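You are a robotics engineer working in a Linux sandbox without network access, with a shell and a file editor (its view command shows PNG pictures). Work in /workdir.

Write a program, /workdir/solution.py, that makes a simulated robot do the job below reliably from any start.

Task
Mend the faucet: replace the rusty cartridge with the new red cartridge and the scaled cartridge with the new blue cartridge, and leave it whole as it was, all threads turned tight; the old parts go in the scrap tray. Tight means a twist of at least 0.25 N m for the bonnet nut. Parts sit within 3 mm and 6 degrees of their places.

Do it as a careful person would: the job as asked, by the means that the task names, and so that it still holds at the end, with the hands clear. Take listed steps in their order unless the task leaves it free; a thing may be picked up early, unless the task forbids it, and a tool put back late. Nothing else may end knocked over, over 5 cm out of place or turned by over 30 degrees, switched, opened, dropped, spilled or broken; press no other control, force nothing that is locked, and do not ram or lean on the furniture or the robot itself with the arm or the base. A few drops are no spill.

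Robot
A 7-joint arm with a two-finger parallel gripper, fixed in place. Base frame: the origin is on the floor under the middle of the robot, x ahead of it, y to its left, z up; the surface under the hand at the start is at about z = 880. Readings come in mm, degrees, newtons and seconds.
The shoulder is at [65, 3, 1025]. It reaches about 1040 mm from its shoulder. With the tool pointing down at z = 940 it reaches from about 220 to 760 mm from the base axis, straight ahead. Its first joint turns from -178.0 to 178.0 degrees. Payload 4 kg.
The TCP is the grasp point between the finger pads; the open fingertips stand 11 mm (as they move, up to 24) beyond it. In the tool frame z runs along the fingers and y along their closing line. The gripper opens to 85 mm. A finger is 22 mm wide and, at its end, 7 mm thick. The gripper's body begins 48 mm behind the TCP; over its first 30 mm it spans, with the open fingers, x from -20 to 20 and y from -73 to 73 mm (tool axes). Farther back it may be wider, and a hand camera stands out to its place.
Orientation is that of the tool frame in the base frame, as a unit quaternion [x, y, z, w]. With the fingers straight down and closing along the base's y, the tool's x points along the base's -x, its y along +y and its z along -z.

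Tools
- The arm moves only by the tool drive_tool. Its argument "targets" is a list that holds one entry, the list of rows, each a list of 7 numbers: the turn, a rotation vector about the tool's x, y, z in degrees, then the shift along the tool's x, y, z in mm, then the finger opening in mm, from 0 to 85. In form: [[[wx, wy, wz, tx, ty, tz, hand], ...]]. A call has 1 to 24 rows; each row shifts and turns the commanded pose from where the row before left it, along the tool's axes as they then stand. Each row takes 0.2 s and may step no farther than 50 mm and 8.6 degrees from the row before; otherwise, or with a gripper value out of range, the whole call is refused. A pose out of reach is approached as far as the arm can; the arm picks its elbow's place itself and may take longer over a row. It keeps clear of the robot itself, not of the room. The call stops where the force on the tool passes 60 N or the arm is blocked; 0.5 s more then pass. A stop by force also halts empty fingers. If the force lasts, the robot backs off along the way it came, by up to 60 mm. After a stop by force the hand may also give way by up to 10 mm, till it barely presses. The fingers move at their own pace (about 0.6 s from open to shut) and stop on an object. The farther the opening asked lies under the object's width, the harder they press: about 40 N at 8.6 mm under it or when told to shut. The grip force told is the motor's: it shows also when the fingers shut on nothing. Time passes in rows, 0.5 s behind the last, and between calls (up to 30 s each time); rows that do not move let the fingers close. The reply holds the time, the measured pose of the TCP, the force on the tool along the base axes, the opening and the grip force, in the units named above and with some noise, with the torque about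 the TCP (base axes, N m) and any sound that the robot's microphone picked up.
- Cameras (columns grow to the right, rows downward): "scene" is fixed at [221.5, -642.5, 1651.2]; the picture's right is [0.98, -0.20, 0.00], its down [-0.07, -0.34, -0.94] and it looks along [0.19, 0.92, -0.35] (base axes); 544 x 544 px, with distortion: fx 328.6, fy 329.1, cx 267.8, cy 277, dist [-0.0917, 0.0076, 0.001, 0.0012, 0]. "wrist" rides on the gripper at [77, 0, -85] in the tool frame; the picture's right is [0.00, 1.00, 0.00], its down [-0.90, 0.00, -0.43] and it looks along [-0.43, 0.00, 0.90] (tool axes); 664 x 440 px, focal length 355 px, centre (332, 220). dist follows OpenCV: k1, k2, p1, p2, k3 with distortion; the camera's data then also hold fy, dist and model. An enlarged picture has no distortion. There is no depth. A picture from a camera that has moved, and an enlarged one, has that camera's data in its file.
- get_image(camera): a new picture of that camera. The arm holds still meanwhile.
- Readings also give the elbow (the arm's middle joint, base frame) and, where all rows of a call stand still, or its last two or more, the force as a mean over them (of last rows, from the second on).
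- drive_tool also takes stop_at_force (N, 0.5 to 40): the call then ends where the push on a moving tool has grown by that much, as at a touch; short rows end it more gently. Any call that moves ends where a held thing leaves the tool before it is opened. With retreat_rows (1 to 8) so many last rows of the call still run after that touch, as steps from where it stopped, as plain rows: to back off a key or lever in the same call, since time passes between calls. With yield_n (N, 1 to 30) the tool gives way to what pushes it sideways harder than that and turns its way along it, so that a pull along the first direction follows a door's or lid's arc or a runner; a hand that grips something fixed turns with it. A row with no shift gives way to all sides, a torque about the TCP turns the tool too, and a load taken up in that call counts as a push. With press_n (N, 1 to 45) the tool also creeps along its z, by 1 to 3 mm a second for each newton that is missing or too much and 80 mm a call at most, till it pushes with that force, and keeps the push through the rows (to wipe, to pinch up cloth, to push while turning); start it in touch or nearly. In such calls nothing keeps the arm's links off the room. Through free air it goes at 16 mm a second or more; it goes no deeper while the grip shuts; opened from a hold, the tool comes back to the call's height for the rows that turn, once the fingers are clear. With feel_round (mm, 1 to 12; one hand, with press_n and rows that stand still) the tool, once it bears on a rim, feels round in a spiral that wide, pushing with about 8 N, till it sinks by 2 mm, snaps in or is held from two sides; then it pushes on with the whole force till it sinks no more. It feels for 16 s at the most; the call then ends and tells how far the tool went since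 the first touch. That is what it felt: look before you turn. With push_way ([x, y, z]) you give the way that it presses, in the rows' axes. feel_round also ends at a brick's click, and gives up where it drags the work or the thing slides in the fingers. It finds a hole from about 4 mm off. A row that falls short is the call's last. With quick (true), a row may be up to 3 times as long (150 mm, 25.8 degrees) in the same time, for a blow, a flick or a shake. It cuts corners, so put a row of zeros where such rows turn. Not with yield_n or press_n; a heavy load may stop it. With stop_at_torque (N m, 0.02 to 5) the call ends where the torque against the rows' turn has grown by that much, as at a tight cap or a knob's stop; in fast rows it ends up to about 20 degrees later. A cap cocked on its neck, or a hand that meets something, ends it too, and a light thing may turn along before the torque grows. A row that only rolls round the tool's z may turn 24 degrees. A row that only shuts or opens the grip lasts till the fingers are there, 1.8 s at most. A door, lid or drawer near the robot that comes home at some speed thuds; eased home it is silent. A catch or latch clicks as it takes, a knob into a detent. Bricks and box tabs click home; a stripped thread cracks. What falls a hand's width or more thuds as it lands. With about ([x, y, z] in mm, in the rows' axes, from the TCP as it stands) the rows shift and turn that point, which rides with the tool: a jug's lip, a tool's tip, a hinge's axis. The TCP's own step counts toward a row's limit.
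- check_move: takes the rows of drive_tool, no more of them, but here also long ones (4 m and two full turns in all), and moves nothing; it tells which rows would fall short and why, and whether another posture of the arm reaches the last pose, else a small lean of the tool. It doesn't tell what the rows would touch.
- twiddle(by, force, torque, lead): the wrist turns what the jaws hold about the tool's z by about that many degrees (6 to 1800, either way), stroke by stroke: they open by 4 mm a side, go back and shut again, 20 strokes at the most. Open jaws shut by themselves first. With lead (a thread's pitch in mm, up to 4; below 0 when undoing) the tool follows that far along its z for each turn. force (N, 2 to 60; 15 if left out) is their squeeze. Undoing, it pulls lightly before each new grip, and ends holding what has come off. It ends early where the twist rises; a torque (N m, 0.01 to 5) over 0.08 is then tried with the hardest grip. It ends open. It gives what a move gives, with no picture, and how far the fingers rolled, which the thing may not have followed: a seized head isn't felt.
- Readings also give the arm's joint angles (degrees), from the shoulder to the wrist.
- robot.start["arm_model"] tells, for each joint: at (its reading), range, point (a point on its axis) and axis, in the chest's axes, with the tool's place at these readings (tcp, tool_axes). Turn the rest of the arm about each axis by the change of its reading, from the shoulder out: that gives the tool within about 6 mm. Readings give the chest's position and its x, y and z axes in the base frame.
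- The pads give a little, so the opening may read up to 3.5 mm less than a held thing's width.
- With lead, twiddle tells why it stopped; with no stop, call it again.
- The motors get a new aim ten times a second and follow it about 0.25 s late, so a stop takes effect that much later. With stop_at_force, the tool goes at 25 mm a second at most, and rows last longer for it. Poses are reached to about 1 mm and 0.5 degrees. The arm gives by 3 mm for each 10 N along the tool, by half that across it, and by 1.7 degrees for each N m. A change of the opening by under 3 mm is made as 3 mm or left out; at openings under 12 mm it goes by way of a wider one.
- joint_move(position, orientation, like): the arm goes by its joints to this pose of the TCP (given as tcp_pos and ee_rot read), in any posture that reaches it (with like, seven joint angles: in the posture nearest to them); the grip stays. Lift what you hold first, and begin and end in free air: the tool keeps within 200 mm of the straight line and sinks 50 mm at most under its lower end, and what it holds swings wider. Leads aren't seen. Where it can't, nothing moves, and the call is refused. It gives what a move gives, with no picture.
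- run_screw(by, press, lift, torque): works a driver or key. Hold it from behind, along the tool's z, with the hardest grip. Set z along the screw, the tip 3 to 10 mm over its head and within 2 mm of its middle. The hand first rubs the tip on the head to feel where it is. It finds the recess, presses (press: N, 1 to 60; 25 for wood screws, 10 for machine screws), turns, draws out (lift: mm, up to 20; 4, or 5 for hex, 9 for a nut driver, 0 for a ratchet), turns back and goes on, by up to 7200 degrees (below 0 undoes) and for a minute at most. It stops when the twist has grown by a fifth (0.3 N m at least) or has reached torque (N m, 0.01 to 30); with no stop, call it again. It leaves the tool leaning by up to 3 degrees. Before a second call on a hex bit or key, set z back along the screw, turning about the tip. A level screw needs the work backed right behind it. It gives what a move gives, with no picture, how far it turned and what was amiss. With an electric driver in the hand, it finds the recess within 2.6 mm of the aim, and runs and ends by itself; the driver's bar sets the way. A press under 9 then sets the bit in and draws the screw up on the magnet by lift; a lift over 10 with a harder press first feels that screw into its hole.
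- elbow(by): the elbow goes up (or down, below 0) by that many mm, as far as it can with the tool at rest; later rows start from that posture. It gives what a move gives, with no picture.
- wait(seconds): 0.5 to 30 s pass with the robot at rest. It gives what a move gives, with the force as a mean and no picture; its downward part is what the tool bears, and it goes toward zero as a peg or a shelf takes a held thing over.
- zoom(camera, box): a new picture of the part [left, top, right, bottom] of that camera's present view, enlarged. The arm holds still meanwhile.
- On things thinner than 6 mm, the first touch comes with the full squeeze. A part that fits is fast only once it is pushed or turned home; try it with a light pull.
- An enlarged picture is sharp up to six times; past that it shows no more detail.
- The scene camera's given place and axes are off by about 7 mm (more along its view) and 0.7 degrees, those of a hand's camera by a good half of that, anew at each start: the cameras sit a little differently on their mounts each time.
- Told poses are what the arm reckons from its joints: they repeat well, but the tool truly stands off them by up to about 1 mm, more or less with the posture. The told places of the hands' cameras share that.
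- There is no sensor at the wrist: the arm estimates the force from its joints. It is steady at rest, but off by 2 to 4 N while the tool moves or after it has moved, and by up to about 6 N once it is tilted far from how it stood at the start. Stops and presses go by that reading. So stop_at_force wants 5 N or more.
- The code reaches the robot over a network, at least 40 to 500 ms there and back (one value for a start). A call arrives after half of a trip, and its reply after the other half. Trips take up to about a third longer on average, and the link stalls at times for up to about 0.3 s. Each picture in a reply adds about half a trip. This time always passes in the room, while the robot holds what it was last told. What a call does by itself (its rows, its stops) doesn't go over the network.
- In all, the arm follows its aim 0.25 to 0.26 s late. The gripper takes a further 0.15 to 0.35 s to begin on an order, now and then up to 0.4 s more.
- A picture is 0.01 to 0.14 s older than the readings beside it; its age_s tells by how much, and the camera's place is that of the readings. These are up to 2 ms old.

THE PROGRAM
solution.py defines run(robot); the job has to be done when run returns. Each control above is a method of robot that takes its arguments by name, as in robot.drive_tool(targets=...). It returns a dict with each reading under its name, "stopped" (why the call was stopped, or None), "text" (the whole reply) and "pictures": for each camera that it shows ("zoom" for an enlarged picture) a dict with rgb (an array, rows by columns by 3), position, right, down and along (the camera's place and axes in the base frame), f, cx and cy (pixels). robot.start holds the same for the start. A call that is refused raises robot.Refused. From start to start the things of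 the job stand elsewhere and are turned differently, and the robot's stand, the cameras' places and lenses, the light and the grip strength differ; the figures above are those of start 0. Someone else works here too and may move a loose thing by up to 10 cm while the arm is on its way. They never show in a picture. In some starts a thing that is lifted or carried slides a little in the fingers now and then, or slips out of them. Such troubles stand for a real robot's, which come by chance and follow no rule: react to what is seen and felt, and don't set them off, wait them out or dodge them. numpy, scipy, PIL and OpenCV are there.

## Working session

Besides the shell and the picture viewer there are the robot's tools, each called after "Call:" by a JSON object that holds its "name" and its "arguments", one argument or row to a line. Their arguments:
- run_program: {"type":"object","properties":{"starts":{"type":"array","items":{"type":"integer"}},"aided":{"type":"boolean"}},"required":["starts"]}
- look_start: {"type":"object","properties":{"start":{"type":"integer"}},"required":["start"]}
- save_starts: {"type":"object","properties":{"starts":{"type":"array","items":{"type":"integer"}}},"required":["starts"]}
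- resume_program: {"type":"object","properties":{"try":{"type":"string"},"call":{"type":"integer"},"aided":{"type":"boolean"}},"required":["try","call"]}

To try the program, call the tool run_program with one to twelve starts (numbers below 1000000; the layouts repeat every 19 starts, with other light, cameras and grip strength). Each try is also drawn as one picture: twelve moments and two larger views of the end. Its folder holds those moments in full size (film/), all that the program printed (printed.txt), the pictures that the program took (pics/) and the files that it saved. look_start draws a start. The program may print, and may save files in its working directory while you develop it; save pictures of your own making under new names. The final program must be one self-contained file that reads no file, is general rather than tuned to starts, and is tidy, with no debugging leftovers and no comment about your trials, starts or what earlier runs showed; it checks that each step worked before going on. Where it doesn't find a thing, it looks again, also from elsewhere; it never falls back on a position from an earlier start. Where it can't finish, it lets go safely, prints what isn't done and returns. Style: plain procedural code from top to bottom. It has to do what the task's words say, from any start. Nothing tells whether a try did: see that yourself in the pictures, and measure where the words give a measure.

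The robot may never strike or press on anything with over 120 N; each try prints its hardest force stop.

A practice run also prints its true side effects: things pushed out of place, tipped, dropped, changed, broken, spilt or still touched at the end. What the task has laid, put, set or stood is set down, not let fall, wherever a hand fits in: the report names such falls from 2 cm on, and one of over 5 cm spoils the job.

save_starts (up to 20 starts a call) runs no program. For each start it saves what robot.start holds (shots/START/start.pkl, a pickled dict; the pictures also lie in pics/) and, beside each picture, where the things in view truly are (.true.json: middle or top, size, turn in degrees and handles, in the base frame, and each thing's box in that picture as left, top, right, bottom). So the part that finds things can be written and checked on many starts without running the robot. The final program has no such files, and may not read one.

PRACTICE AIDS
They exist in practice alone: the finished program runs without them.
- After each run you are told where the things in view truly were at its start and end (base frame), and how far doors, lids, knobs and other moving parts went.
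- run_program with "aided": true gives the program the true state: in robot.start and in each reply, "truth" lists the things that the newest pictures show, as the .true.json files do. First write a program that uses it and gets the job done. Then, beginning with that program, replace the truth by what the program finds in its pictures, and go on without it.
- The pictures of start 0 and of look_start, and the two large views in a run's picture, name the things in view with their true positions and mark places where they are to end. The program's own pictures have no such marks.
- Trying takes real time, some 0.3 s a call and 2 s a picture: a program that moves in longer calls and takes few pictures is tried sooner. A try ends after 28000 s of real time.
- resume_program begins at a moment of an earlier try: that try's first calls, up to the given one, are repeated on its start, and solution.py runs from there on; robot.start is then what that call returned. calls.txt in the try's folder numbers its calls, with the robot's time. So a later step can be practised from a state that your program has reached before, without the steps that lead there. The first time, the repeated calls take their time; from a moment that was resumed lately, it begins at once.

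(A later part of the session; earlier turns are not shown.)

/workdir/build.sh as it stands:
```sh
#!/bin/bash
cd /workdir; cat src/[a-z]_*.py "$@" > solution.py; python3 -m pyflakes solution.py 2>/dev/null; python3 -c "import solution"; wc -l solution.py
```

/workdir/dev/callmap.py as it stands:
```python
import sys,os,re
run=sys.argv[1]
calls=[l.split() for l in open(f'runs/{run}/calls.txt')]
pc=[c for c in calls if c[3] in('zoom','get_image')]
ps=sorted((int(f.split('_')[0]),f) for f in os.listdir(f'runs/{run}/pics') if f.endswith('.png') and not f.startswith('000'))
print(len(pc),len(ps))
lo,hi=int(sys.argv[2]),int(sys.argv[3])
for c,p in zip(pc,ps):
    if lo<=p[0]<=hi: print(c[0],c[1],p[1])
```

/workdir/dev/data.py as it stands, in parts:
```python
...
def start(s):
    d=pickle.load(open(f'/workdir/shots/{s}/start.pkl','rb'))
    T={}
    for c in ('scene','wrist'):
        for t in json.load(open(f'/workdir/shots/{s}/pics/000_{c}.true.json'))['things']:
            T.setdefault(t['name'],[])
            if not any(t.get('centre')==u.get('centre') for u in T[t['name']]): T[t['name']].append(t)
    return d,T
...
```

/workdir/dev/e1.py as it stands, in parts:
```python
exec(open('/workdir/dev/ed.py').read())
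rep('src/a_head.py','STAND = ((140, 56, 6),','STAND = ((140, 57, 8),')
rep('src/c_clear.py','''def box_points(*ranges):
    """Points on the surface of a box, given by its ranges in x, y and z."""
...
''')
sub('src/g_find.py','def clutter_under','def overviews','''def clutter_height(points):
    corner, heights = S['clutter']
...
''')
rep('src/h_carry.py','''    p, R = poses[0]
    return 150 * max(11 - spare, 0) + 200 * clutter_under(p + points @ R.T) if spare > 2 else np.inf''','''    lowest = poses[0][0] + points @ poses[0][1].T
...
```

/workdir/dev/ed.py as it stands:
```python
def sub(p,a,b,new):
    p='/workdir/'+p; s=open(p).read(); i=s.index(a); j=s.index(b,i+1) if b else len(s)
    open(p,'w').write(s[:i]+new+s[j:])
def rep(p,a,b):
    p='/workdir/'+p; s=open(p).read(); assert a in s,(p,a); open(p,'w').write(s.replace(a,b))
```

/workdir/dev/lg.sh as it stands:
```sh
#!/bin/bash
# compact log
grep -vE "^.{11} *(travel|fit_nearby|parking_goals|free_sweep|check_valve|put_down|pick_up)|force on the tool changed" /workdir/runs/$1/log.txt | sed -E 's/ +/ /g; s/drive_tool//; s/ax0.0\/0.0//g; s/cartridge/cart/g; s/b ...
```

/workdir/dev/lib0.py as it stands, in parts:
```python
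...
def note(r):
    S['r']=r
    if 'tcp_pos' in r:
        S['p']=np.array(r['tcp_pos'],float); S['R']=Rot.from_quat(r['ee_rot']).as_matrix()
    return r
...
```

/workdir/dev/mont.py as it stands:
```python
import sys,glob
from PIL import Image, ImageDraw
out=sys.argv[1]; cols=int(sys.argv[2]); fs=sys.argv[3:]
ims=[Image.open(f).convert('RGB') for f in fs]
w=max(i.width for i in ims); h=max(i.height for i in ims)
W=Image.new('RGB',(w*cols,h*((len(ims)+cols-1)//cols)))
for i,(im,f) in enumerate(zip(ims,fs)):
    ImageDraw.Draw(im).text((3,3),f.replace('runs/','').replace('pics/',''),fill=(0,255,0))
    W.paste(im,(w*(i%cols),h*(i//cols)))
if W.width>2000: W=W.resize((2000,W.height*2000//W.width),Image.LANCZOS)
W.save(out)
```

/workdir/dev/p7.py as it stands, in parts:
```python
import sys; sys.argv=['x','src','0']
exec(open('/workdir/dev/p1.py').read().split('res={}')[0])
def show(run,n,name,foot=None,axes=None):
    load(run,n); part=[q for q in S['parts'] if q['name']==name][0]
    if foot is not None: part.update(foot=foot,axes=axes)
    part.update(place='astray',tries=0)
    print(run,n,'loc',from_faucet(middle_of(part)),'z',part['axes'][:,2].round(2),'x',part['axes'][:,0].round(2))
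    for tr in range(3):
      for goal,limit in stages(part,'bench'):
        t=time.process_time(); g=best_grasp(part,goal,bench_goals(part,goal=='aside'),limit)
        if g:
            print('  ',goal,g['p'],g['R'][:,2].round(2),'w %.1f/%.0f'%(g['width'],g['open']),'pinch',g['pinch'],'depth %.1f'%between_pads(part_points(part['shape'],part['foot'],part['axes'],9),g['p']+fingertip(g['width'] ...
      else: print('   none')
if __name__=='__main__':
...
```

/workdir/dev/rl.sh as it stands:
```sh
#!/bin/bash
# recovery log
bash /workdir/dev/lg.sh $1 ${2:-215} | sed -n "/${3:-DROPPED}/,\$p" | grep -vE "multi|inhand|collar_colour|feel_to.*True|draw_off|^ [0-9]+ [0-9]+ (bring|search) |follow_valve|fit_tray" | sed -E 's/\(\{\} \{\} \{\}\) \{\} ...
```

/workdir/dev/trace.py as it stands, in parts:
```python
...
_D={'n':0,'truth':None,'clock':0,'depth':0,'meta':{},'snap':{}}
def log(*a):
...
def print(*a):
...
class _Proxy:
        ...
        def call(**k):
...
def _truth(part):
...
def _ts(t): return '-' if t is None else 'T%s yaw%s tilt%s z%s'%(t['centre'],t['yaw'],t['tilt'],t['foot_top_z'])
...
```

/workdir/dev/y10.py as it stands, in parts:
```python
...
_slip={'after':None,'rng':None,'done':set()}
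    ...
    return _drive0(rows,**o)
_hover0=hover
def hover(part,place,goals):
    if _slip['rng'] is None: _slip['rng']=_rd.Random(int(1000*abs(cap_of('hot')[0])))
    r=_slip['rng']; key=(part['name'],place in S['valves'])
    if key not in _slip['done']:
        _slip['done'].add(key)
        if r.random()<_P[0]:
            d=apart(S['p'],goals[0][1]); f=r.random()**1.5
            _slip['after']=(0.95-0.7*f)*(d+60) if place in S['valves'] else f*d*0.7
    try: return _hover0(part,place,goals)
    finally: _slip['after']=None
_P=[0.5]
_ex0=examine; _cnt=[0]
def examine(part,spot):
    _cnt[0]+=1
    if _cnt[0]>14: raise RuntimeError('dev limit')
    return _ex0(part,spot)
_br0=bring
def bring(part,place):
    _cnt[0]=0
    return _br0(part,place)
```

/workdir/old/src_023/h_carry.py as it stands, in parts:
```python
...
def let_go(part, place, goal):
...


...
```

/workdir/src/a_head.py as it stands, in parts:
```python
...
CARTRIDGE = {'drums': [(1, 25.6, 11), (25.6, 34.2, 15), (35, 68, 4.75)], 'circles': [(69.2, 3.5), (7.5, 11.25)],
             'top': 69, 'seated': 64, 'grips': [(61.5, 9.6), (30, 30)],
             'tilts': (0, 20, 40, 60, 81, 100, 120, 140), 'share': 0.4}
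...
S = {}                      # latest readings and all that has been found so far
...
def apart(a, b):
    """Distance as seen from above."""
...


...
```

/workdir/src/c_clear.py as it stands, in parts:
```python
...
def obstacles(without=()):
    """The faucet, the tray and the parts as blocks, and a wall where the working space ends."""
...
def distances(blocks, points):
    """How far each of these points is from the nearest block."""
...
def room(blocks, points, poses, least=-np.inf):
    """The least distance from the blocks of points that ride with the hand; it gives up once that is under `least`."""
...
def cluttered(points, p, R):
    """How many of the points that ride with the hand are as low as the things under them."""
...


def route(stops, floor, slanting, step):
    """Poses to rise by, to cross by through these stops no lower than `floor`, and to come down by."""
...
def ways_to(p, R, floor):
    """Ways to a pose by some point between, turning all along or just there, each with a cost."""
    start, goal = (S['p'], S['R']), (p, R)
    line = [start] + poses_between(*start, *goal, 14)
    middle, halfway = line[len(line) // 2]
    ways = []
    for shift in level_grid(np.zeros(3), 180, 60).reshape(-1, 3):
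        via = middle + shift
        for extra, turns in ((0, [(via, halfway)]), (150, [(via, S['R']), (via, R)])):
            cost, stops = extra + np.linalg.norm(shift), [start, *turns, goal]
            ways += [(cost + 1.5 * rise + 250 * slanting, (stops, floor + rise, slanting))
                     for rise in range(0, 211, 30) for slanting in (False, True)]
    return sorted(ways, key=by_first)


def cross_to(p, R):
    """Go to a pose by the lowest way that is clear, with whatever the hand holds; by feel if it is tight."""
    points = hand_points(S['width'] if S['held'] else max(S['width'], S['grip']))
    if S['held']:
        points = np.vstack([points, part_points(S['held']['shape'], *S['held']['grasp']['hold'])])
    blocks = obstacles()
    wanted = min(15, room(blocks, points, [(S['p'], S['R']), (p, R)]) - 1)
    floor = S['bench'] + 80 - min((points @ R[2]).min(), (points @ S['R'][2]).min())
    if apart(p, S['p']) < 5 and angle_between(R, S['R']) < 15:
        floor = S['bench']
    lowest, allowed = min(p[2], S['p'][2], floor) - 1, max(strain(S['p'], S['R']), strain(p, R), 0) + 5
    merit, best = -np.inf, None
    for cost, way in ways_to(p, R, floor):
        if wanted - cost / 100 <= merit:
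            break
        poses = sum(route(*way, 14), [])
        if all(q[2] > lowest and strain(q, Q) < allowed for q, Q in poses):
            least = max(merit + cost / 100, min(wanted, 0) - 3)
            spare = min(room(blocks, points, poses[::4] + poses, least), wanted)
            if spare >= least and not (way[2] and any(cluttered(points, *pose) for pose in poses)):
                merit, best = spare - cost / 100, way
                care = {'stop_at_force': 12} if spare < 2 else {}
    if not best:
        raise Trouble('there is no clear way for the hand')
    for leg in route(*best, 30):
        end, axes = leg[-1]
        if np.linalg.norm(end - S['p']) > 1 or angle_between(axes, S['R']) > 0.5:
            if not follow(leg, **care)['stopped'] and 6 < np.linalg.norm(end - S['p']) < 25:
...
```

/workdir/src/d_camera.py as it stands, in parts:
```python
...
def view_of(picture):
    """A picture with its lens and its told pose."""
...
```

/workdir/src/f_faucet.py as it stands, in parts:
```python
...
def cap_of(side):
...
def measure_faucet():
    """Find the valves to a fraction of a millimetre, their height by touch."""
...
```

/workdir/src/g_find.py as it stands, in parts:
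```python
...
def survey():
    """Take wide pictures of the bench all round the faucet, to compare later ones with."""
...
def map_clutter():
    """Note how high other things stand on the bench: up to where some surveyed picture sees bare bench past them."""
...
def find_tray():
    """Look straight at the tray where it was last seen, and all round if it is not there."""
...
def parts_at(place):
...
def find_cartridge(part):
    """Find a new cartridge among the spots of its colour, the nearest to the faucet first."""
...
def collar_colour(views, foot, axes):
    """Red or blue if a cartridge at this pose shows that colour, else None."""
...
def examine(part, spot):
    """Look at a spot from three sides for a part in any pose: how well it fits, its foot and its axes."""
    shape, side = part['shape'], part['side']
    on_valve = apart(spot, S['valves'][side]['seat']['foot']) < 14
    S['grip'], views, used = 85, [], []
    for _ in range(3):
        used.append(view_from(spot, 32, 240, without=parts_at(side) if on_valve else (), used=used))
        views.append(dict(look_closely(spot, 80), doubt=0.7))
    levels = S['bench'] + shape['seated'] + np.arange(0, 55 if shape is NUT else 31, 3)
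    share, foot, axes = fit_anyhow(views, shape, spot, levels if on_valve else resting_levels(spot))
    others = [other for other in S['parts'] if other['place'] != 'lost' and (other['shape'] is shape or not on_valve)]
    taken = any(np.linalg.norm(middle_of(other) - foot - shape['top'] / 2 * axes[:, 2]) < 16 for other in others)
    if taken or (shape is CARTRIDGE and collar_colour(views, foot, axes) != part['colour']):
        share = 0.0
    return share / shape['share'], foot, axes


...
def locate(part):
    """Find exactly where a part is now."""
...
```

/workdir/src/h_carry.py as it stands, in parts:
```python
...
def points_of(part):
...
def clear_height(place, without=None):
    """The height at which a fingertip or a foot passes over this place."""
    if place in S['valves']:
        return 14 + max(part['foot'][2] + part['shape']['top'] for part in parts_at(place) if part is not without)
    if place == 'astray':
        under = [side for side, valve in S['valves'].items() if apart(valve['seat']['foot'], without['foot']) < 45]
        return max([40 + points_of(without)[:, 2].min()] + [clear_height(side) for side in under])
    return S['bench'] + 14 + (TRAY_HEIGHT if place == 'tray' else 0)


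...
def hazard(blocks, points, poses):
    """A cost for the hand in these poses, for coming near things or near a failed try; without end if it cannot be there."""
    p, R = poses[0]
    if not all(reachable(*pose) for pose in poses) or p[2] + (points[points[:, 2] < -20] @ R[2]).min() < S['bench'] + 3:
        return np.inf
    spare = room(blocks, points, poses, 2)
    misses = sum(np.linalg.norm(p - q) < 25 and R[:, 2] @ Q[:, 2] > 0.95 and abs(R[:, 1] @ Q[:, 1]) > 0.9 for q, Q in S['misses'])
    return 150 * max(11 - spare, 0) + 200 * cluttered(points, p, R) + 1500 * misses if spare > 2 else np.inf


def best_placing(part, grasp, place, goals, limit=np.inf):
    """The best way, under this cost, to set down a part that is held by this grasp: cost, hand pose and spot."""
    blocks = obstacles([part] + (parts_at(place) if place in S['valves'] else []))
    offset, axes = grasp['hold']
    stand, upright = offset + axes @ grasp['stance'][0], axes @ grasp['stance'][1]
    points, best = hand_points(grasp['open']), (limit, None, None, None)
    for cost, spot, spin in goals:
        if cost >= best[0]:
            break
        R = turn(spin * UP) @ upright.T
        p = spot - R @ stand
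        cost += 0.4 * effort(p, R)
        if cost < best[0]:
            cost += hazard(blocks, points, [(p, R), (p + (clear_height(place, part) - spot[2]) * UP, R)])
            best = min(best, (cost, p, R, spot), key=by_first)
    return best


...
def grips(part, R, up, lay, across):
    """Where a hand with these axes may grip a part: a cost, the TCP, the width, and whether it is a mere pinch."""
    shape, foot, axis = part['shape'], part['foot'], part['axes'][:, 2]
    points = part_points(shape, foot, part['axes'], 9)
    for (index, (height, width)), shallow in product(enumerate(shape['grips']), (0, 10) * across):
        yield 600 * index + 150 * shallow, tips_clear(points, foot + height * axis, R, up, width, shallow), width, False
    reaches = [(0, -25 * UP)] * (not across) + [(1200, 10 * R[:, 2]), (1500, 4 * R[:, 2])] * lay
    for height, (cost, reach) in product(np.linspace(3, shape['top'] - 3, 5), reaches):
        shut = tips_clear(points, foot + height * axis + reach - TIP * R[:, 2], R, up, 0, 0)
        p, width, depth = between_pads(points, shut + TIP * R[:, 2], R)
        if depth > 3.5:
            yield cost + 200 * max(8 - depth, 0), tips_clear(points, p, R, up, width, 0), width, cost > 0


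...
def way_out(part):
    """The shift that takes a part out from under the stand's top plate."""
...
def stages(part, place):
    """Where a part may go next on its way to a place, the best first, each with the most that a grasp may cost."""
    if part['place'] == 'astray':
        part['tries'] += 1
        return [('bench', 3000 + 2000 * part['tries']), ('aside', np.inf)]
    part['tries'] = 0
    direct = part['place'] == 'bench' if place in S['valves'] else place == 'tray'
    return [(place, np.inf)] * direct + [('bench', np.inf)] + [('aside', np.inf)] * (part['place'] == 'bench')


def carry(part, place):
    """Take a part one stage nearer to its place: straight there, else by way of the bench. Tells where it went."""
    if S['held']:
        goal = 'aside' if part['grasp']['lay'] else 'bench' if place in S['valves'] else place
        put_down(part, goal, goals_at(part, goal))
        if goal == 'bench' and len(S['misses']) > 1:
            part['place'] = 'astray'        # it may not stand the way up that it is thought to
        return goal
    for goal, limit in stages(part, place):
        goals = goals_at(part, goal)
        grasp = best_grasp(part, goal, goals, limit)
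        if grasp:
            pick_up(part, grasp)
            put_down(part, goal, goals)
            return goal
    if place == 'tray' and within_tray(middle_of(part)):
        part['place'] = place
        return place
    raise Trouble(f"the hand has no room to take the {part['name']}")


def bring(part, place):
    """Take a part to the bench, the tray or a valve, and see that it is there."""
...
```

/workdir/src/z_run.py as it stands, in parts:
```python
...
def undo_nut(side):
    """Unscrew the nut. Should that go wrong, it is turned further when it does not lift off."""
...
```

```bash
cd /workdir && cat > /tmp/e4.py <<'EOF'
exec(open('/workdir/dev/ed.py').read())
rep('src/h_carry.py',"[(1200, 10 * R[:, 2]), (1500, 4 * R[:, 2])] * lay","[(700, 10 * R[:, 2]), (1000, 4 * R[:, 2])] * lay")
rep('src/h_carry.py',"cost + 200 * max(8 - depth, 0)","cost + 50 * max(10 - depth, 0) ** 2")
sub('src/h_carry.py',"    spare = room(blocks, points, poses, 2)\n","def best_placing",'''    spare = room(blocks, points, poses, -4)
    if spare < -4:
        return np.inf
    misses = sum(np.linalg.norm(p - q) < 25 and R[:, 2] @ Q[:, 2] > 0.95 and abs(R[:, 1] @ Q[:, 1]) > 0.9 for q, Q in S['misses'])
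    return 150 * max(11 - spare, 0) + (LAST_RESORT - 1000 * spare) * (spare < 2) + 200 * cluttered(points, p, R) + 1500 * misses


''')
rep('src/a_head.py',"S = {}  ","LAST_RESORT = 50000         # the cost of a hand's pose that may brush against something\n\nS = {}  ")
rep('src/h_carry.py',"return [(place, np.inf)] * direct + [('bench', np.inf)] + [('aside', np.inf)] * (part['place'] == 'bench')",
"return [(place, LAST_RESORT / 2)] * direct + [('bench', LAST_RESORT / 2)] + [('aside', np.inf)] * (part['place'] == 'bench')")
rep('src/h_carry.py',"[('bench', 3000 + 2000 * part['tries']), ('aside', np.inf)]","[('bench', min(3000 + 2000 * part['tries'], LAST_RESORT / 2)), ('aside', np.inf)]")
rep('src/h_carry.py',"max([40 + points_of(without)","max([22 + points_of(without)")
sub('src/g_find.py',"    others = [other for other in S['parts'] if other['place'] != 'lost' and (other","        share = 0.0",'''    taken = distances(obstacles(around), foot + shape['top'] / 2 * axes[:, 2]) < 2
    if taken or (shape is CARTRIDGE and collar_colour(views, foot, axes) != part['colour']):
''')
rep('src/g_find.py',"""    S['grip'], views, used = 85, [], []
""","""    around = parts_at(side) if on_valve else ()
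    S['grip'], views, used = 85, [], []
""")
rep('src/g_find.py',"without=parts_at(side) if on_valve else (), used=used","without=around, used=used")
rep('src/c_clear.py',"floor = S['bench'] + 80 - min(","floor = S['bench'] + (25 if S['held'] else 80) - min(")
rep('src/c_clear.py',"for rise in range(0, 211, 30) for slanting","for rise in range(0, 271, 30) for slanting")
rep('src/c_clear.py',"""        poses = sum(route(*way, 14), [])
""","""        rising, across, sinking = route(*way, 14)
        poses = rising + across + sinking
""")
rep('src/c_clear.py',"not (way[2] and any(cluttered(points, *pose) for pose in poses))","not any(cluttered(points, *pose) for pose in across)")
EOF
python3 /tmp/e4.py; python3 dev/p7.py | awk 'NR%4==1 || NR%4==2';  python3 dev/p1.py src 12
```

```text
060_start1409 406 loc [ 58.4 -79.7  14.7] z [-1.   0.1  0. ] x [0.1 0.7 0.7]
   aside [537.1 -63.8 907.4] [ 0.1  0.4 -0.9] w 28.8/46 pinch False depth 9.0 cpu 2.0
060_start1409 438 loc [  58.5 -108.3   15. ] z [-0.9 -0.5  0. ] x [-0.5  0.9 -0.2]
   aside [538.2 -83.2 904.7] [ 0.  0. -1.] w 28.5/46 pinch False depth 8.6 cpu 2.1
060_start1409 473 loc [  72.3 -153.9   15.3] z [-0.9 -0.5  0. ] x [-0.5  0.9 -0.1]
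   bench [ 531.7 -115.3  899.5] [ 0.6  0.4 -0.7] w 72.4/85 pinch False depth 7.0 cpu 0.9
060_start1409 512 loc [ 194.  -181.6   15. ] z [-0.9 -0.4  0. ] x [ 0.4 -0.9 -0.2]
   aside [ 684.4 -152.   904.3] [ 0.  0. -1.] w 28.5/46 pinch False depth 10.0 cpu 2.1
060_start1409 706 loc [-211.9 -127.5   16. ] z [ 0. -0. -1.] x [0.9 0.3 0. ]
   aside [ 290.2 -100.1  901.3] [-0.2  0.7 -0.7] w 72.5/85 pinch True depth 7.2 cpu 2.1
060_start1409 793 loc [-173.7 -138.6   15.2] z [-0. -1.  0.] x [ 1.  -0.  -0.1]
   bench [ 328.2 -122.5  899.9] [ 0.   0.6 -0.8] w 72.3/85 pinch False depth 6.8 cpu 0.9
060_start1409 1353 loc [  20.8 -407.    14.7] z [-0.8  0.6  0. ] x [ 0.6  0.8 -0.1]
   aside [ 499.9 -377.4  905.5] [ 0.  -0.2 -1. ] w 39.8/57 pinch False depth 8.0 cpu 2.9
060_start1409 1388 loc [   2.9 -228.3   15.1] z [-0.2  1.   0. ] x [ 0.9  0.2 -0.2]
   bench [ 501.9 -189.2  899.4] [ 0.1 -0.6 -0.8] w 72.0/85 pinch False depth 5.4 cpu 0.1
060_start1409 1463 loc [176.5  -5.1  14.9] z [ 0.  0. -1.] x [0.6 0.8 0. ]
   aside [656.5  19.9 919.6] [ 0.  0. -1.] w 28.9/37 pinch True depth 11.0 cpu 4.5
060_start1403 684 loc [-164.9 -112.8   15.2] z [-0.  0. -1.] x [-0.8  0.5  0. ]
   aside [265.6 161.1 918.7] [-0.  0. -1.] w 28.9/46 pinch True depth 11.0 cpu 2.6
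060_start1403 797 loc [  -5.6 -102.4   15.2] z [-0.8 -0.7  0. ] x [ 0.6 -0.8 -0.2]
   aside [424.3 171.9 902.9] [ 0.  0. -1.] w 27.9/45 pinch False depth 8.3 cpu 2.1
060_start1403 838 loc [ 54.2 -98.3  15.3] z [0.2 1.  0. ] x [ 1.  -0.2 -0.2]
   aside [481.8 165.3 903.9] [ 0.  0. -1.] w 28.5/46 pinch False depth 10.0 cpu 2.1
060_start1403 1057 loc [ 154.5 -177.2   15.1] z [-0.9  0.5  0. ] x [ 0.5  0.8 -0.2]
   bench [587.8 121.  899.2] [ 0.5 -0.3 -0.8] w 72.1/85 pinch False depth 5.4 cpu 0.2
handle beside tbttaBaatata fail 0 cpu 2.2
handle ledge taaAAATaTaAT fail 0 cpu 3.2
handle prop ttTaataATaaa fail 0 cpu 2.6
handle deck AtabtAAtAtTT fail 0 cpu 2.9
nut beside attabtataata fail 0 cpu 2.4
nut ledge TTTTTTTTTTTT fail 0 cpu 7.0
nut prop tTttTtabttbb fail 0 cpu 2.9
nut deck BAbbATaaAttB fail 0 cpu 2.3
new beside ataataattbat fail 0 cpu 2.1
new ledge tAaAaAATTbaA fail 0 cpu 3.2
new prop aAtbTAbtAbba fail 0 cpu 2.5
new deck TaattAAttatB fail 0 cpu 2.5
```

```bash
cd /workdir && cat > /tmp/e5.py <<'EOF'
exec(open('/workdir/dev/ed.py').read())
sub('src/h_carry.py',"    return [(place, LAST_RESORT / 2)] * direct","\n\ndef carry","""    places = [place] * direct + ['bench'] + ['aside'] * (part['place'] == 'bench')
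    return list(zip(places, [LAST_RESORT / 2] * (len(places) - 1) + [np.inf]))
""")
s=open('/workdir/dev/y10.py').read()
s=s[:s.index('_hover0=hover')]+'''_hover0=hover
def hover(part,place,goals):
    if _slip.pop('arm',0):
        d=apart(S['p'],goals[0][1]); _slip['after']=135+d-_slip['rng'].uniform(8,min(d,130))
    try: return _hover0(part,place,goals)
    finally: _slip['after']=None
_ex0=examine; _cnt=[0]
def examine(part,spot):
    _cnt[0]+=1
    if _cnt[0]>10: raise RuntimeError('dev limit')
    return _ex0(part,spot)
def cycles(part,n):
    for k in range(n):
        _cnt[0]=0
        try:
            for _ in range(3):
                _slip['arm']=1
                try: locate(part); carry(part,part['side'])
                except Trouble as t:
                    if 'purpose' in str(t): break
                    log('prep',t)
            _slip.pop('arm',0); n0=_D['n']; _cnt[0]=0
            bring(part,'bench'); log('RECOVERED',part['name'],'examines',_cnt[0],_ts(_truth(part))); _b.print('ok',part['name'],n0,_cnt[0])
        except (Trouble,RuntimeError) as t:
            log('FAILED',part['name'],t); _b.print('FAILED',part['name'],n0,_D['n'],_ts(_truth(part)))
            if S['held']: let_go()
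            return
def _run(robot):
    S.update(robot=robot, mount=np.zeros(6), bench=880.0, grip=85, held=None, tray=None, valves={}, misses=[], clutter=(np.zeros(3), np.zeros((2, 2), np.float32)))
    note(robot.start)
    lens = view_of(robot.start['pictures']['wrist'])
    S.update(lens=lens, eye=(lens['p'] - S['p']) @ S['R'], eye_axes=S['R'].T @ lens['R'], eye_offset=np.zeros(3))
    measure_faucet(); survey(); find_tray()
    for valve in S['valves'].values(): find_cartridge(valve['new'])
    map_clutter(); _slip['rng']=r=_rd.Random(int(1000*abs(cap_of('hot')[0])))
    side=r.choice(['hot','cold']); valve=S['valves'][side]
    bring(valve['handle'],'bench'); cycles(valve['handle'],_N[0]); _cnt[0]=0
    undo_nut(side); bring(valve['nut'],'bench'); cycles(valve['nut'],_N[1]); _cnt[0]=0
    if _N[2]: bring(valve['old'],'tray'); cycles(valve['new'],_N[2])
    let_go()
_N=[5,4,3]
'''
open('/workdir/dev/y11.py','w').write(s)
EOF
python3 /tmp/e5.py; ./build.sh dev/trace.py dev/y11.py
```

```text
2066 solution.py
```

Call:
{"name": "run_program", "arguments": {
  "starts": [1,4,7,10],
  "aided": true
}}

```text
start 1: the program ran to its end; ended at 2037 s after 1056 calls; force stops 0; side effects: faucet new1 on the floor; faucet handle1 is still touched; faucet nut1 was dropped, not set down; faucet handle1 was dropped, not set down; picture: runs/061_start1/film.png
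truly, at the start (base frame, mm): red cartridge middle [114.0, -248.0, 915.0], turned 133.0 degrees; blue cartridge middle [177.0, -234.0, 915.0], turned -42.0 degrees; bonnet nut middle [175.0, -532.0, 970.0], turned 90.0 degrees; hot lever handle middle [175.0, -553.0, 1009.0], turned 90.0 degrees; bonnet nut middle [175.0, -328.0, 970.0], turned 90.0 degrees; cold lever handle middle [175.0, -307.0, 1009.0], turned 90.0 degrees; faucet scrap top [101.0, -642.0, 884.0], turned 89.0 degrees; faucet stand middle [190.0, -430.0, 985.0], turned 90.0 degrees
truly, at the end (base frame, mm): red cartridge middle [114.0, -248.0, 915.0], turned 133.0 degrees; bonnet nut middle [175.0, -532.0, 970.0], turned 89.0 degrees; hot lever handle middle [175.0, -554.0, 1009.0], turned 89.0 degrees; bonnet nut middle [16.0, -520.0, 893.0], turned -67.0 degrees; cold lever handle middle [-68.0, -72.0, 751.0], turned -118.0 degrees; rusty cartridge middle [175.0, -532.0, 979.0], turned 89.0 degrees; scaled cartridge middle [64.0, -625.0, 919.0], turned 80.0 degrees; faucet scrap top [101.0, -642.0, 884.0], turned 89.0 degrees; faucet stand middle [191.0, -431.0, 985.0], turned 89.0 degrees; copper pipe piece middle [-106.0, -374.0, 887.0], turned 7.0 degrees; copper pipe piece middle [-128.0, -308.0, 887.0], turned -7.0 degrees
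truly, parts that move: drain drawer slides from 0 (shut) to 344 (open) mm: 0 at the start, 0 to 0 on the way, 0 at the end; tape drawer slides from 0 (shut) to 344 (open) mm: 0 at the start, 0 to 0 on the way, 0 at the end
189 Trying again: the cold handle is not to be seen.
231 Trying again: the cold handle is not to be seen.
280 Trying again: the cold handle is not to be seen.
FAILED cold handle 148 299 T[-68.0, -72.0, 751.0] yaw-118.0 tilt90 z[731.0, 771.0]
ok cold bonnet nut 422 3
ok cold bonnet nut 566 1
ok cold bonnet nut 678 2
824 Trying again: the hand was held up on its way.
ok cold bonnet nut 779 2
1026 Trying again: the blue cartridge is not to be seen.
FAILED blue cartridge 937 1055 T[-231.0, 847.0, 16.0] yaw-161.0 tilt80 z[-10.0, 43.0]

start 4: the program ran to its end; ended at 1924 s after 1123 calls; force stops 0; side effects: faucet new0 was dropped, not set down; faucet nut0 was dropped, not set down; faucet handle0 was dropped, not set down; picture: runs/061_start4/film.png
truly, at the start (base frame, mm): red cartridge middle [334.0, -57.0, 915.0], turned -166.0 degrees; blue cartridge middle [256.0, -167.0, 915.0], turned -114.0 degrees; bonnet nut middle [535.0, -287.0, 970.0], turned 135.0 degrees; hot lever handle middle [550.0, -303.0, 1009.0], turned 135.0 degrees; bonnet nut middle [391.0, -144.0, 970.0], turned 135.0 degrees; cold lever handle middle [376.0, -128.0, 1009.0], turned 135.0 degrees; rusty cartridge middle [535.0, -287.0, 979.0], turned 135.0 degrees; faucet scrap top [662.0, -354.0, 884.0], turned 117.0 degrees; copper pipe piece middle [168.0, -338.0, 887.0], turned 38.0 degrees; copper pipe piece middle [231.0, -373.0, 887.0], turned 49.0 degrees; tool battery middle [333.0, -509.0, 910.0], turned -62.0 degrees; faucet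 stand middle [474.0, -205.0, 985.0], turned 135.0 degrees
truly, at the end (base frame, mm): red cartridge middle [520.0, -413.0, 915.0], turned 46.0 degrees; blue cartridge middle [256.0, -167.0, 915.0], turned -114.0 degrees; bonnet nut middle [439.0, -450.0, 893.0], turned -170.0 degrees; hot lever handle middle [425.0, -555.0, 915.0], turned 45.0 degrees; bonnet nut middle [391.0, -144.0, 970.0], turned 135.0 degrees; cold lever handle middle [376.0, -128.0, 1009.0], turned 135.0 degrees; rusty cartridge middle [624.0, -357.0, 919.0], turned 140.0 degrees; faucet scrap top [662.0, -354.0, 884.0], turned 117.0 degrees; scrap tray middle [662.0, -354.0, 895.0], turned 117.0 degrees; faucet stand middle [474.0, -205.0, 985.0], turned 135.0 degrees; copper coupling middle [546.0, -580.0, 896.0], turned -20.0 degrees; tool battery middle [333.0, -509.0, 910.0], turned -62.0 degrees; tool battery middle [403.0, -615.0, 910.0], turned -36.0 degrees; thread tape spool middle [607.0, -662.0, 888.0], turned 18.0 degrees; copper pipe piece middle [231.0, -373.0, 887.0], turned 49.0 degrees; thirty amp fuse middle [495.0, -695.0, 887.0], turned -13.0 degrees
truly, parts that move: drain drawer slides from 0 (shut) to 344 (open) mm: 0 at the start, 0 to 0 on the way, 0 at the end; tape drawer slides from 0 (shut) to 344 (open) mm: 0 at the start, 0 to 0 on the way, 0 at the end
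194 Trying again: the fingers met something on their way round the hot handle.
234 Trying again: the hot handle is not to be seen.
266 Trying again: the hot handle is not to be seen.
300 Trying again: the hot handle is not to be seen.
FAILED hot handle 153 323 T[425.0, -555.0, 915.0] yaw45.0 tilt88 z[876.0, 954.0]
ok hot bonnet nut 423 5
593 Trying again: the hot bonnet nut slipped out of the fingers.
ok hot bonnet nut 549 2
ok hot bonnet nut 667 2
ok hot bonnet nut 774 1
ok red cartridge 858 1
ok red cartridge 932 1
ok red cartridge 1043 2

start 7: the program ran to its end; ended at 2113 s after 1045 calls; force stops 0; side effects: faucet nut0 on the floor; faucet handle0 was dropped, not set down; faucet new0 was dropped, not set down; picture: runs/061_start7/film.png
truly, at the start (base frame, mm): red cartridge middle [244.0, 300.0, 915.0], turned -147.0 degrees; blue cartridge middle [371.0, 146.0, 915.0], turned 45.0 degrees; bonnet nut middle [532.0, 275.0, 970.0], turned -180.0 degrees; hot lever handle middle [553.0, 275.0, 1009.0], turned -180.0 degrees; bonnet nut middle [328.0, 275.0, 970.0], turned -180.0 degrees; cold lever handle middle [307.0, 275.0, 1009.0], turned -180.0 degrees; rusty cartridge middle [532.0, 275.0, 979.0], turned -180.0 degrees; faucet scrap top [647.0, 190.0, 884.0], turned -176.0 degrees; copper pipe piece middle [377.0, 0.0, 887.0], turned 94.0 degrees; copper pipe piece middle [308.0, -20.0, 887.0], turned 83.0 degrees; tool battery middle [545.0, -25.0, 910.0], turned -17.0 degrees; faucet stand middle [430.0, 290.0, 985.0], turned -180.0 degrees; tool battery middle [670.0, -50.0, 910.0], turned 9.0 degrees; scrap tray middle [647.0, 190.0, 895.0], turned -176.0 degrees
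truly, at the end (base frame, mm): red cartridge middle [519.0, 155.0, 915.0], turned -123.0 degrees; blue cartridge middle [334.0, 90.0, 897.0], turned -54.0 degrees; hot lever handle middle [573.0, 212.0, 896.0], turned -54.0 degrees; bonnet nut middle [328.0, 275.0, 970.0], turned -180.0 degrees; cold lever handle middle [307.0, 275.0, 1009.0], turned -180.0 degrees; rusty cartridge middle [649.0, 156.0, 919.0], turned 160.0 degrees; faucet stand middle [430.0, 290.0, 985.0], turned -180.0 degrees; scrap tray middle [663.0, 194.0, 895.0], turned -173.0 degrees; tool battery middle [545.0, -25.0, 910.0], turned -17.0 degrees; copper pipe piece middle [377.0, 0.0, 887.0], turned 94.0 degrees; copper coupling middle [746.0, 75.0, 896.0], turned 25.0 degrees; tool battery middle [670.0, -50.0, 910.0], turned 9.0 degrees; copper pipe piece middle [308.0, -20.0, 887.0], turned 83.0 degrees; thirty amp fuse middle [791.0, -42.0, 887.0], turned 32.0 degrees; thread tape spool middle [847.0, 61.0, 888.0], turned 63.0 degrees
truly, parts that move: drain drawer slides from 0 (shut) to 344 (open) mm: 0 at the start, 0 to 0 on the way, 0 at the end; tape drawer slides from 0 (shut) to 344 (open) mm: 0 at the start, 0 to 0 on the way, 0 at the end
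ok hot handle 145 4
ok hot handle 296 2
442 Trying again: the hand has no room to take the hot handle.
FAILED hot handle 354 477 T[572.0, 213.0, 896.0] yaw-47.0 tilt89 z[879.0, 913.0]
644 Trying again: the hot bonnet nut is not to be seen.
FAILED hot bonnet nut 573 693 T[328.0, 275.0, 970.0] yaw-180.0 tilt0 z[957.0, 983.0]
ok red cartridge 752 3
909 Trying again: the fingers met something on their way round the red cartridge.
929 Trying again: the fingers met something on their way round the red cartridge.
ok red cartridge 872 3
ok red cartridge 988 1

start 10: the program ran to its end; ended at 3255 s after 1683 calls; force stops 0; side effects: faucet handle1 was dropped, not set down; faucet nut1 was dropped, not set down; faucet new1 was dropped, not set down; picture: runs/061_start10/film.png
truly, at the start (base frame, mm): red cartridge middle [450.0, 42.0, 915.0], turned 140.0 degrees; blue cartridge middle [319.0, -24.0, 915.0], turned 23.0 degrees; bonnet nut middle [535.0, -217.0, 970.0], turned 135.0 degrees; hot lever handle middle [550.0, -232.0, 1009.0], turned 135.0 degrees; bonnet nut middle [391.0, -73.0, 970.0], turned 135.0 degrees; cold lever handle middle [376.0, -58.0, 1009.0], turned 135.0 degrees; faucet scrap top [663.0, -306.0, 884.0], turned 114.0 degrees; faucet stand middle [474.0, -134.0, 985.0], turned 135.0 degrees; copper pipe piece middle [231.0, -302.0, 887.0], turned 49.0 degrees
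truly, at the end (base frame, mm): red cartridge middle [450.0, 42.0, 915.0], turned 140.0 degrees; blue cartridge middle [259.0, -67.0, 915.0], turned 12.0 degrees; bonnet nut middle [535.0, -217.0, 970.0], turned 135.0 degrees; hot lever handle middle [550.0, -232.0, 1009.0], turned 135.0 degrees; bonnet nut middle [280.0, -144.0, 893.0], turned 176.0 degrees; cold lever handle middle [383.0, -239.0, 894.0], turned -27.0 degrees; scaled cartridge middle [628.0, -303.0, 919.0], turned 100.0 degrees; faucet scrap top [663.0, -306.0, 884.0], turned 114.0 degrees; faucet stand middle [474.0, -134.0, 985.0], turned 135.0 degrees; copper pipe piece middle [168.0, -267.0, 887.0], turned 38.0 degrees; copper pipe piece middle [223.0, -297.0, 887.0], turned 35.0 degrees; tool battery middle [333.0, -439.0, 910.0], turned -62.0 degrees
truly, parts that move: drain drawer slides from 0 (shut) to 344 (open) mm: 0 at the start, 0 to 0 on the way, 0 at the end; tape drawer slides from 0 (shut) to 344 (open) mm: 0 at the start, 0 to 0 on the way, 0 at the end; rear elbows drawer slides from 0 (shut) to 221 (open) mm: 0 at the start, 0 to 0 on the way, 0 at the end
ok cold handle 150 2
411 Trying again: the cold handle slipped out of the fingers.
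ok cold handle 337 3
ok cold handle 480 1
ok cold handle 583 2
ok cold handle 695 1
ok cold bonnet nut 871 1
ok cold bonnet nut 941 2
ok cold bonnet nut 1046 3
ok cold bonnet nut 1267 2
ok blue cartridge 1409 2
ok blue cartridge 1507 3
ok blue cartridge 1679 0
```

```bash
cd /workdir; cat > dev/rr.sh <<'EOF'
#!/bin/bash
# rr.sh RUN from to [width]
F='roll|turn_nut|press_cap|sight|find_ports|find_tray|bench_goals|traycheck|fit_anyhow|twist_of|!! (travel|put_down|pick_up|search)|PRINT.*purpose|None None|press_n| search |way_out.*0\. .*0\. .*0\.'
bash /workdir/dev/rl.sh $1 ${4:-220} | grep -vE "$F" | awk -v a=$2 -v b=$3 '$1>=a && $1<=b' | sed -E 's/(take_note|examine) [a-z]+ [a-z]+ /\1 /; s/-> None//; s/ (hot|cold) (handle|nut)//; s/ (red|blue) cart//'
EOF
bash dev/rr.sh 061_start4 150 270; echo; bash dev/rr.sh 061_start7 350 480
```

```text
 153 202 DROPPED [100.77 -36.82 200.35]
 167 220 changed_spots -> ((0.64811873 [ 438.4 -540.65 897.85])) 0.65[ 438. -541. 898.] 
 175 231 examine [ 535.31 -287.44 1019.85] -> (0.41 [ 560.57 -282.29 1040.74] ax121.2/43.0) T[425.0, -555.0, 915.0] yaw45.0 tilt88 z[876.0, 954.0] cpu25.3
 182 269 examine [ 438.4 -540.65 897.85] -> (0.97 [ 417.98 -542.36 892.05] ax-148.3/82.9) T[425.0, -555.0, 915.0] yaw45.0 tilt88 z[876.0, 954.0] cpu6.1
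 182 269 take_note [ 417.98 -542.36 892.05] ax-148.3/82.9  astray mid [ 429.33 -550.79 893.81] z [ 0.8 -0.59 0.12] loc [ 212.68 -261.24 13.96] T[425.0, -555.0, 915.0] yaw45.0 tilt88 z[876.0, 954.0] 
 186 280 best_grasp aside [1752] inf -> {} p [ 428.96 -546.85 910.98] z [ 0. 0. -1.] yaw -82 w 40.1/57 lay True pinch True cpu3.2
 193 297 feel_to [ 428.96 -546.85 935.98] ax-81.6/0.0 -> False at [ 429.4 -547.2 949.2] F [-0.2 -1.6 1.4] 
 194 299 PRINT Trying again: the fingers met something on their way round the.
 202 314 examine [ 429.33 -550.79 893.81] -> (0.60 [ 419.92 -559.75 890.4 ] ax-120.0/60.6) T[425.0, -555.0, 915.0] yaw45.0 tilt88 z[876.0, 954.0] cpu5.8
 219 344 changed_spots -> ((0.6391702 [ 438.4 -540.65 897.85])) 0.64[ 438. -541. 898.] 
 227 359 examine [ 438.4 -540.65 897.85] -> (0.55 [ 418. -563.07 888.05] ax-100.7/58.2) T[425.0, -555.0, 915.0] yaw45.0 tilt88 z[876.0, 954.0] cpu6.0
 234 376 examine [ 535.31 -287.44 1019.85] -> (0.40 [ 567.25 -268.64 1054.64] ax130.9/37.3) T[425.0, -555.0, 915.0] yaw45.0 tilt88 z[876.0, 954.0] cpu28.2
 234 376 PRINT Trying again: the is not to be seen.
 250 428 changed_spots -> ((0.6333741 [ 438.4 -540.65 897.85])) 0.63[ 438. -541. 898.] 
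 259 444 examine [ 438.4 -540.65 897.85] -> (0.56 [ 432.54 -546.84 909.62] ax-40.7/47.5) T[425.0, -555.0, 915.0] yaw45.0 tilt88 z[876.0, 954.0] cpu6.0
 266 461 examine [ 535.31 -287.44 1019.85] -> (0.40 [ 518.97 -257.38 1049.6 ] ax-47.2/28.5) T[425.0, -555.0, 915.0] yaw45.0 tilt88 z[876.0, 954.0] cpu27.2
 266 461 PRINT Trying again: the is not to be seen.

 354 647 >  {} stop: ['heard: thud'] [ 578.2 163.8 1080.9] F [-0.6 -0.4 1.8] Tz 0.07 w 45.1 
 354 647 DROPPED [ 148.67 -111.42 201. ]
 372 674 changed_spots -> [7] 1.25[345. 100. 898.] 1.14[595. 220. 898.] 0.81[615. 140. 898.] 0.78[720. 140. 898.] 0.73[700. 265. 898.] 0.21[460. 265. 956.] 0.18[420. 230. 898.] 
 381 688 examine [594.5 220.18 897.9 ] -> (0.80 [576.85 199.35 880.36] ax127.4/28.5) T[572.0, 213.0, 896.0] yaw-47.0 tilt89 z[879.0, 913.0] cpu6.1
 389 712 examine [344.5 100.18 897.9 ] -> (0.64 [334.19 90.8 897.03] ax135.0/89.1) T[572.0, 213.0, 896.0] yaw-47.0 tilt89 z[879.0, 913.0] cpu5.7
 397 731 examine [614.5 140.18 897.9 ] -> (0.43 [635.84 124.89 887.59] ax120.5/24.4) T[572.0, 213.0, 896.0] yaw-47.0 tilt89 z[879.0, 913.0] cpu6.1
 406 755 examine [719.5 140.18 897.9 ] -> (0.50 [711.21 142.21 885.61] ax84.3/17.3) T[572.0, 213.0, 896.0] yaw-47.0 tilt89 z[879.0, 913.0] cpu6.1
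 414 777 examine [699.5 265.18 897.9 ] -> (0.00 [695.64 259.13 883.51] ax-81.9/6.6) T[572.0, 213.0, 896.0] yaw-47.0 tilt89 z[879.0, 913.0] cpu6.3
 422 799 examine [ 531.23 275.21 1019.9 ] -> (0.36 [ 506.42 266.37 1039.47] ax-14.3/40.1) T[572.0, 213.0, 896.0] yaw-47.0 tilt89 z[879.0, 913.0] cpu27.8
 430 839 examine [459.5 265.18 955.9 ] -> (0.00 [424.81 279.06 920.48] ax-149.0/32.7) T[572.0, 213.0, 896.0] yaw-47.0 tilt89 z[879.0, 913.0] cpu13.9
 438 864 examine [419.5 230.18 897.9 ] -> (0.46 [410.48 222.56 893.43] ax-4.6/59.8) T[572.0, 213.0, 896.0] yaw-47.0 tilt89 z[879.0, 913.0] cpu9.6
 438 864 take_note [576.85 199.35 880.36] ax127.4/28.5  astray mid [583.3 197.22 892.88] z [ 0.45 -0.15 0.88] loc [153.78 -78. 12.98] T[572.0, 213.0, 896.0] yaw-47.0 tilt89 z[879.0, 913.0] 
 442 880 PRINT Trying again: the hand has no room to take the.
 452 903 examine [583.3 197.22 892.88] -> (0.00 [597.22 206.73 894.14] ax132.4/87.1) T[572.0, 213.0, 896.0] yaw-47.0 tilt89 z[879.0, 913.0] cpu6.6
 470 940 changed_spots -> [5] 1.28[340. 100. 898.] 1.14[595. 220. 898.] 0.82[615. 140. 898.] 0.79[720. 140. 898.] 0.72[700. 265. 898.] 
 477 951 examine [594.5 220.18 897.9 ] -> (0.77 [576.29 199. 880.08] ax127.2/30.1) T[572.0, 213.0, 896.0] yaw-47.0 tilt89 z[879.0, 913.0] cpu6.4
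 477 951 !! bring RuntimeError('dev limit')
 477 951 FAILED dev limit
```

```bash
cd /workdir && cat > dev/pics.sh <<'EOF'
#!/bin/bash
# pics.sh RUN call... -> file names
r=$1; shift
python3 /workdir/dev/callmap.py $r 0 99999 | awk -v l=" $* " -v r=$r 'index(l," "$1" ") && NF==3 {print "/workdir/runs/" r "/pics/" $3}'
EOF
python3 dev/callmap.py 061_start4 0 9999 | awk '$1>=176 && $1<=182' ; python3 dev/callmap.py 061_start7 0 9999 | awk '$1>=373 && $1<=381'; python3 dev/mont.py v/z.png 3 $(bash dev/pics.sh 061_start4 176 177 178 179 180 181 182) $(bash dev/pics.sh 061_start7 373 374 375 376 377 378 379 380 381)
```

```text
177 259.3 208_zoom.png
180 264.7 211_zoom.png
182 269.5 213_zoom.png
375 680.3 423_zoom.png
378 685.0 426_zoom.png
381 688.5 429_zoom.png
```

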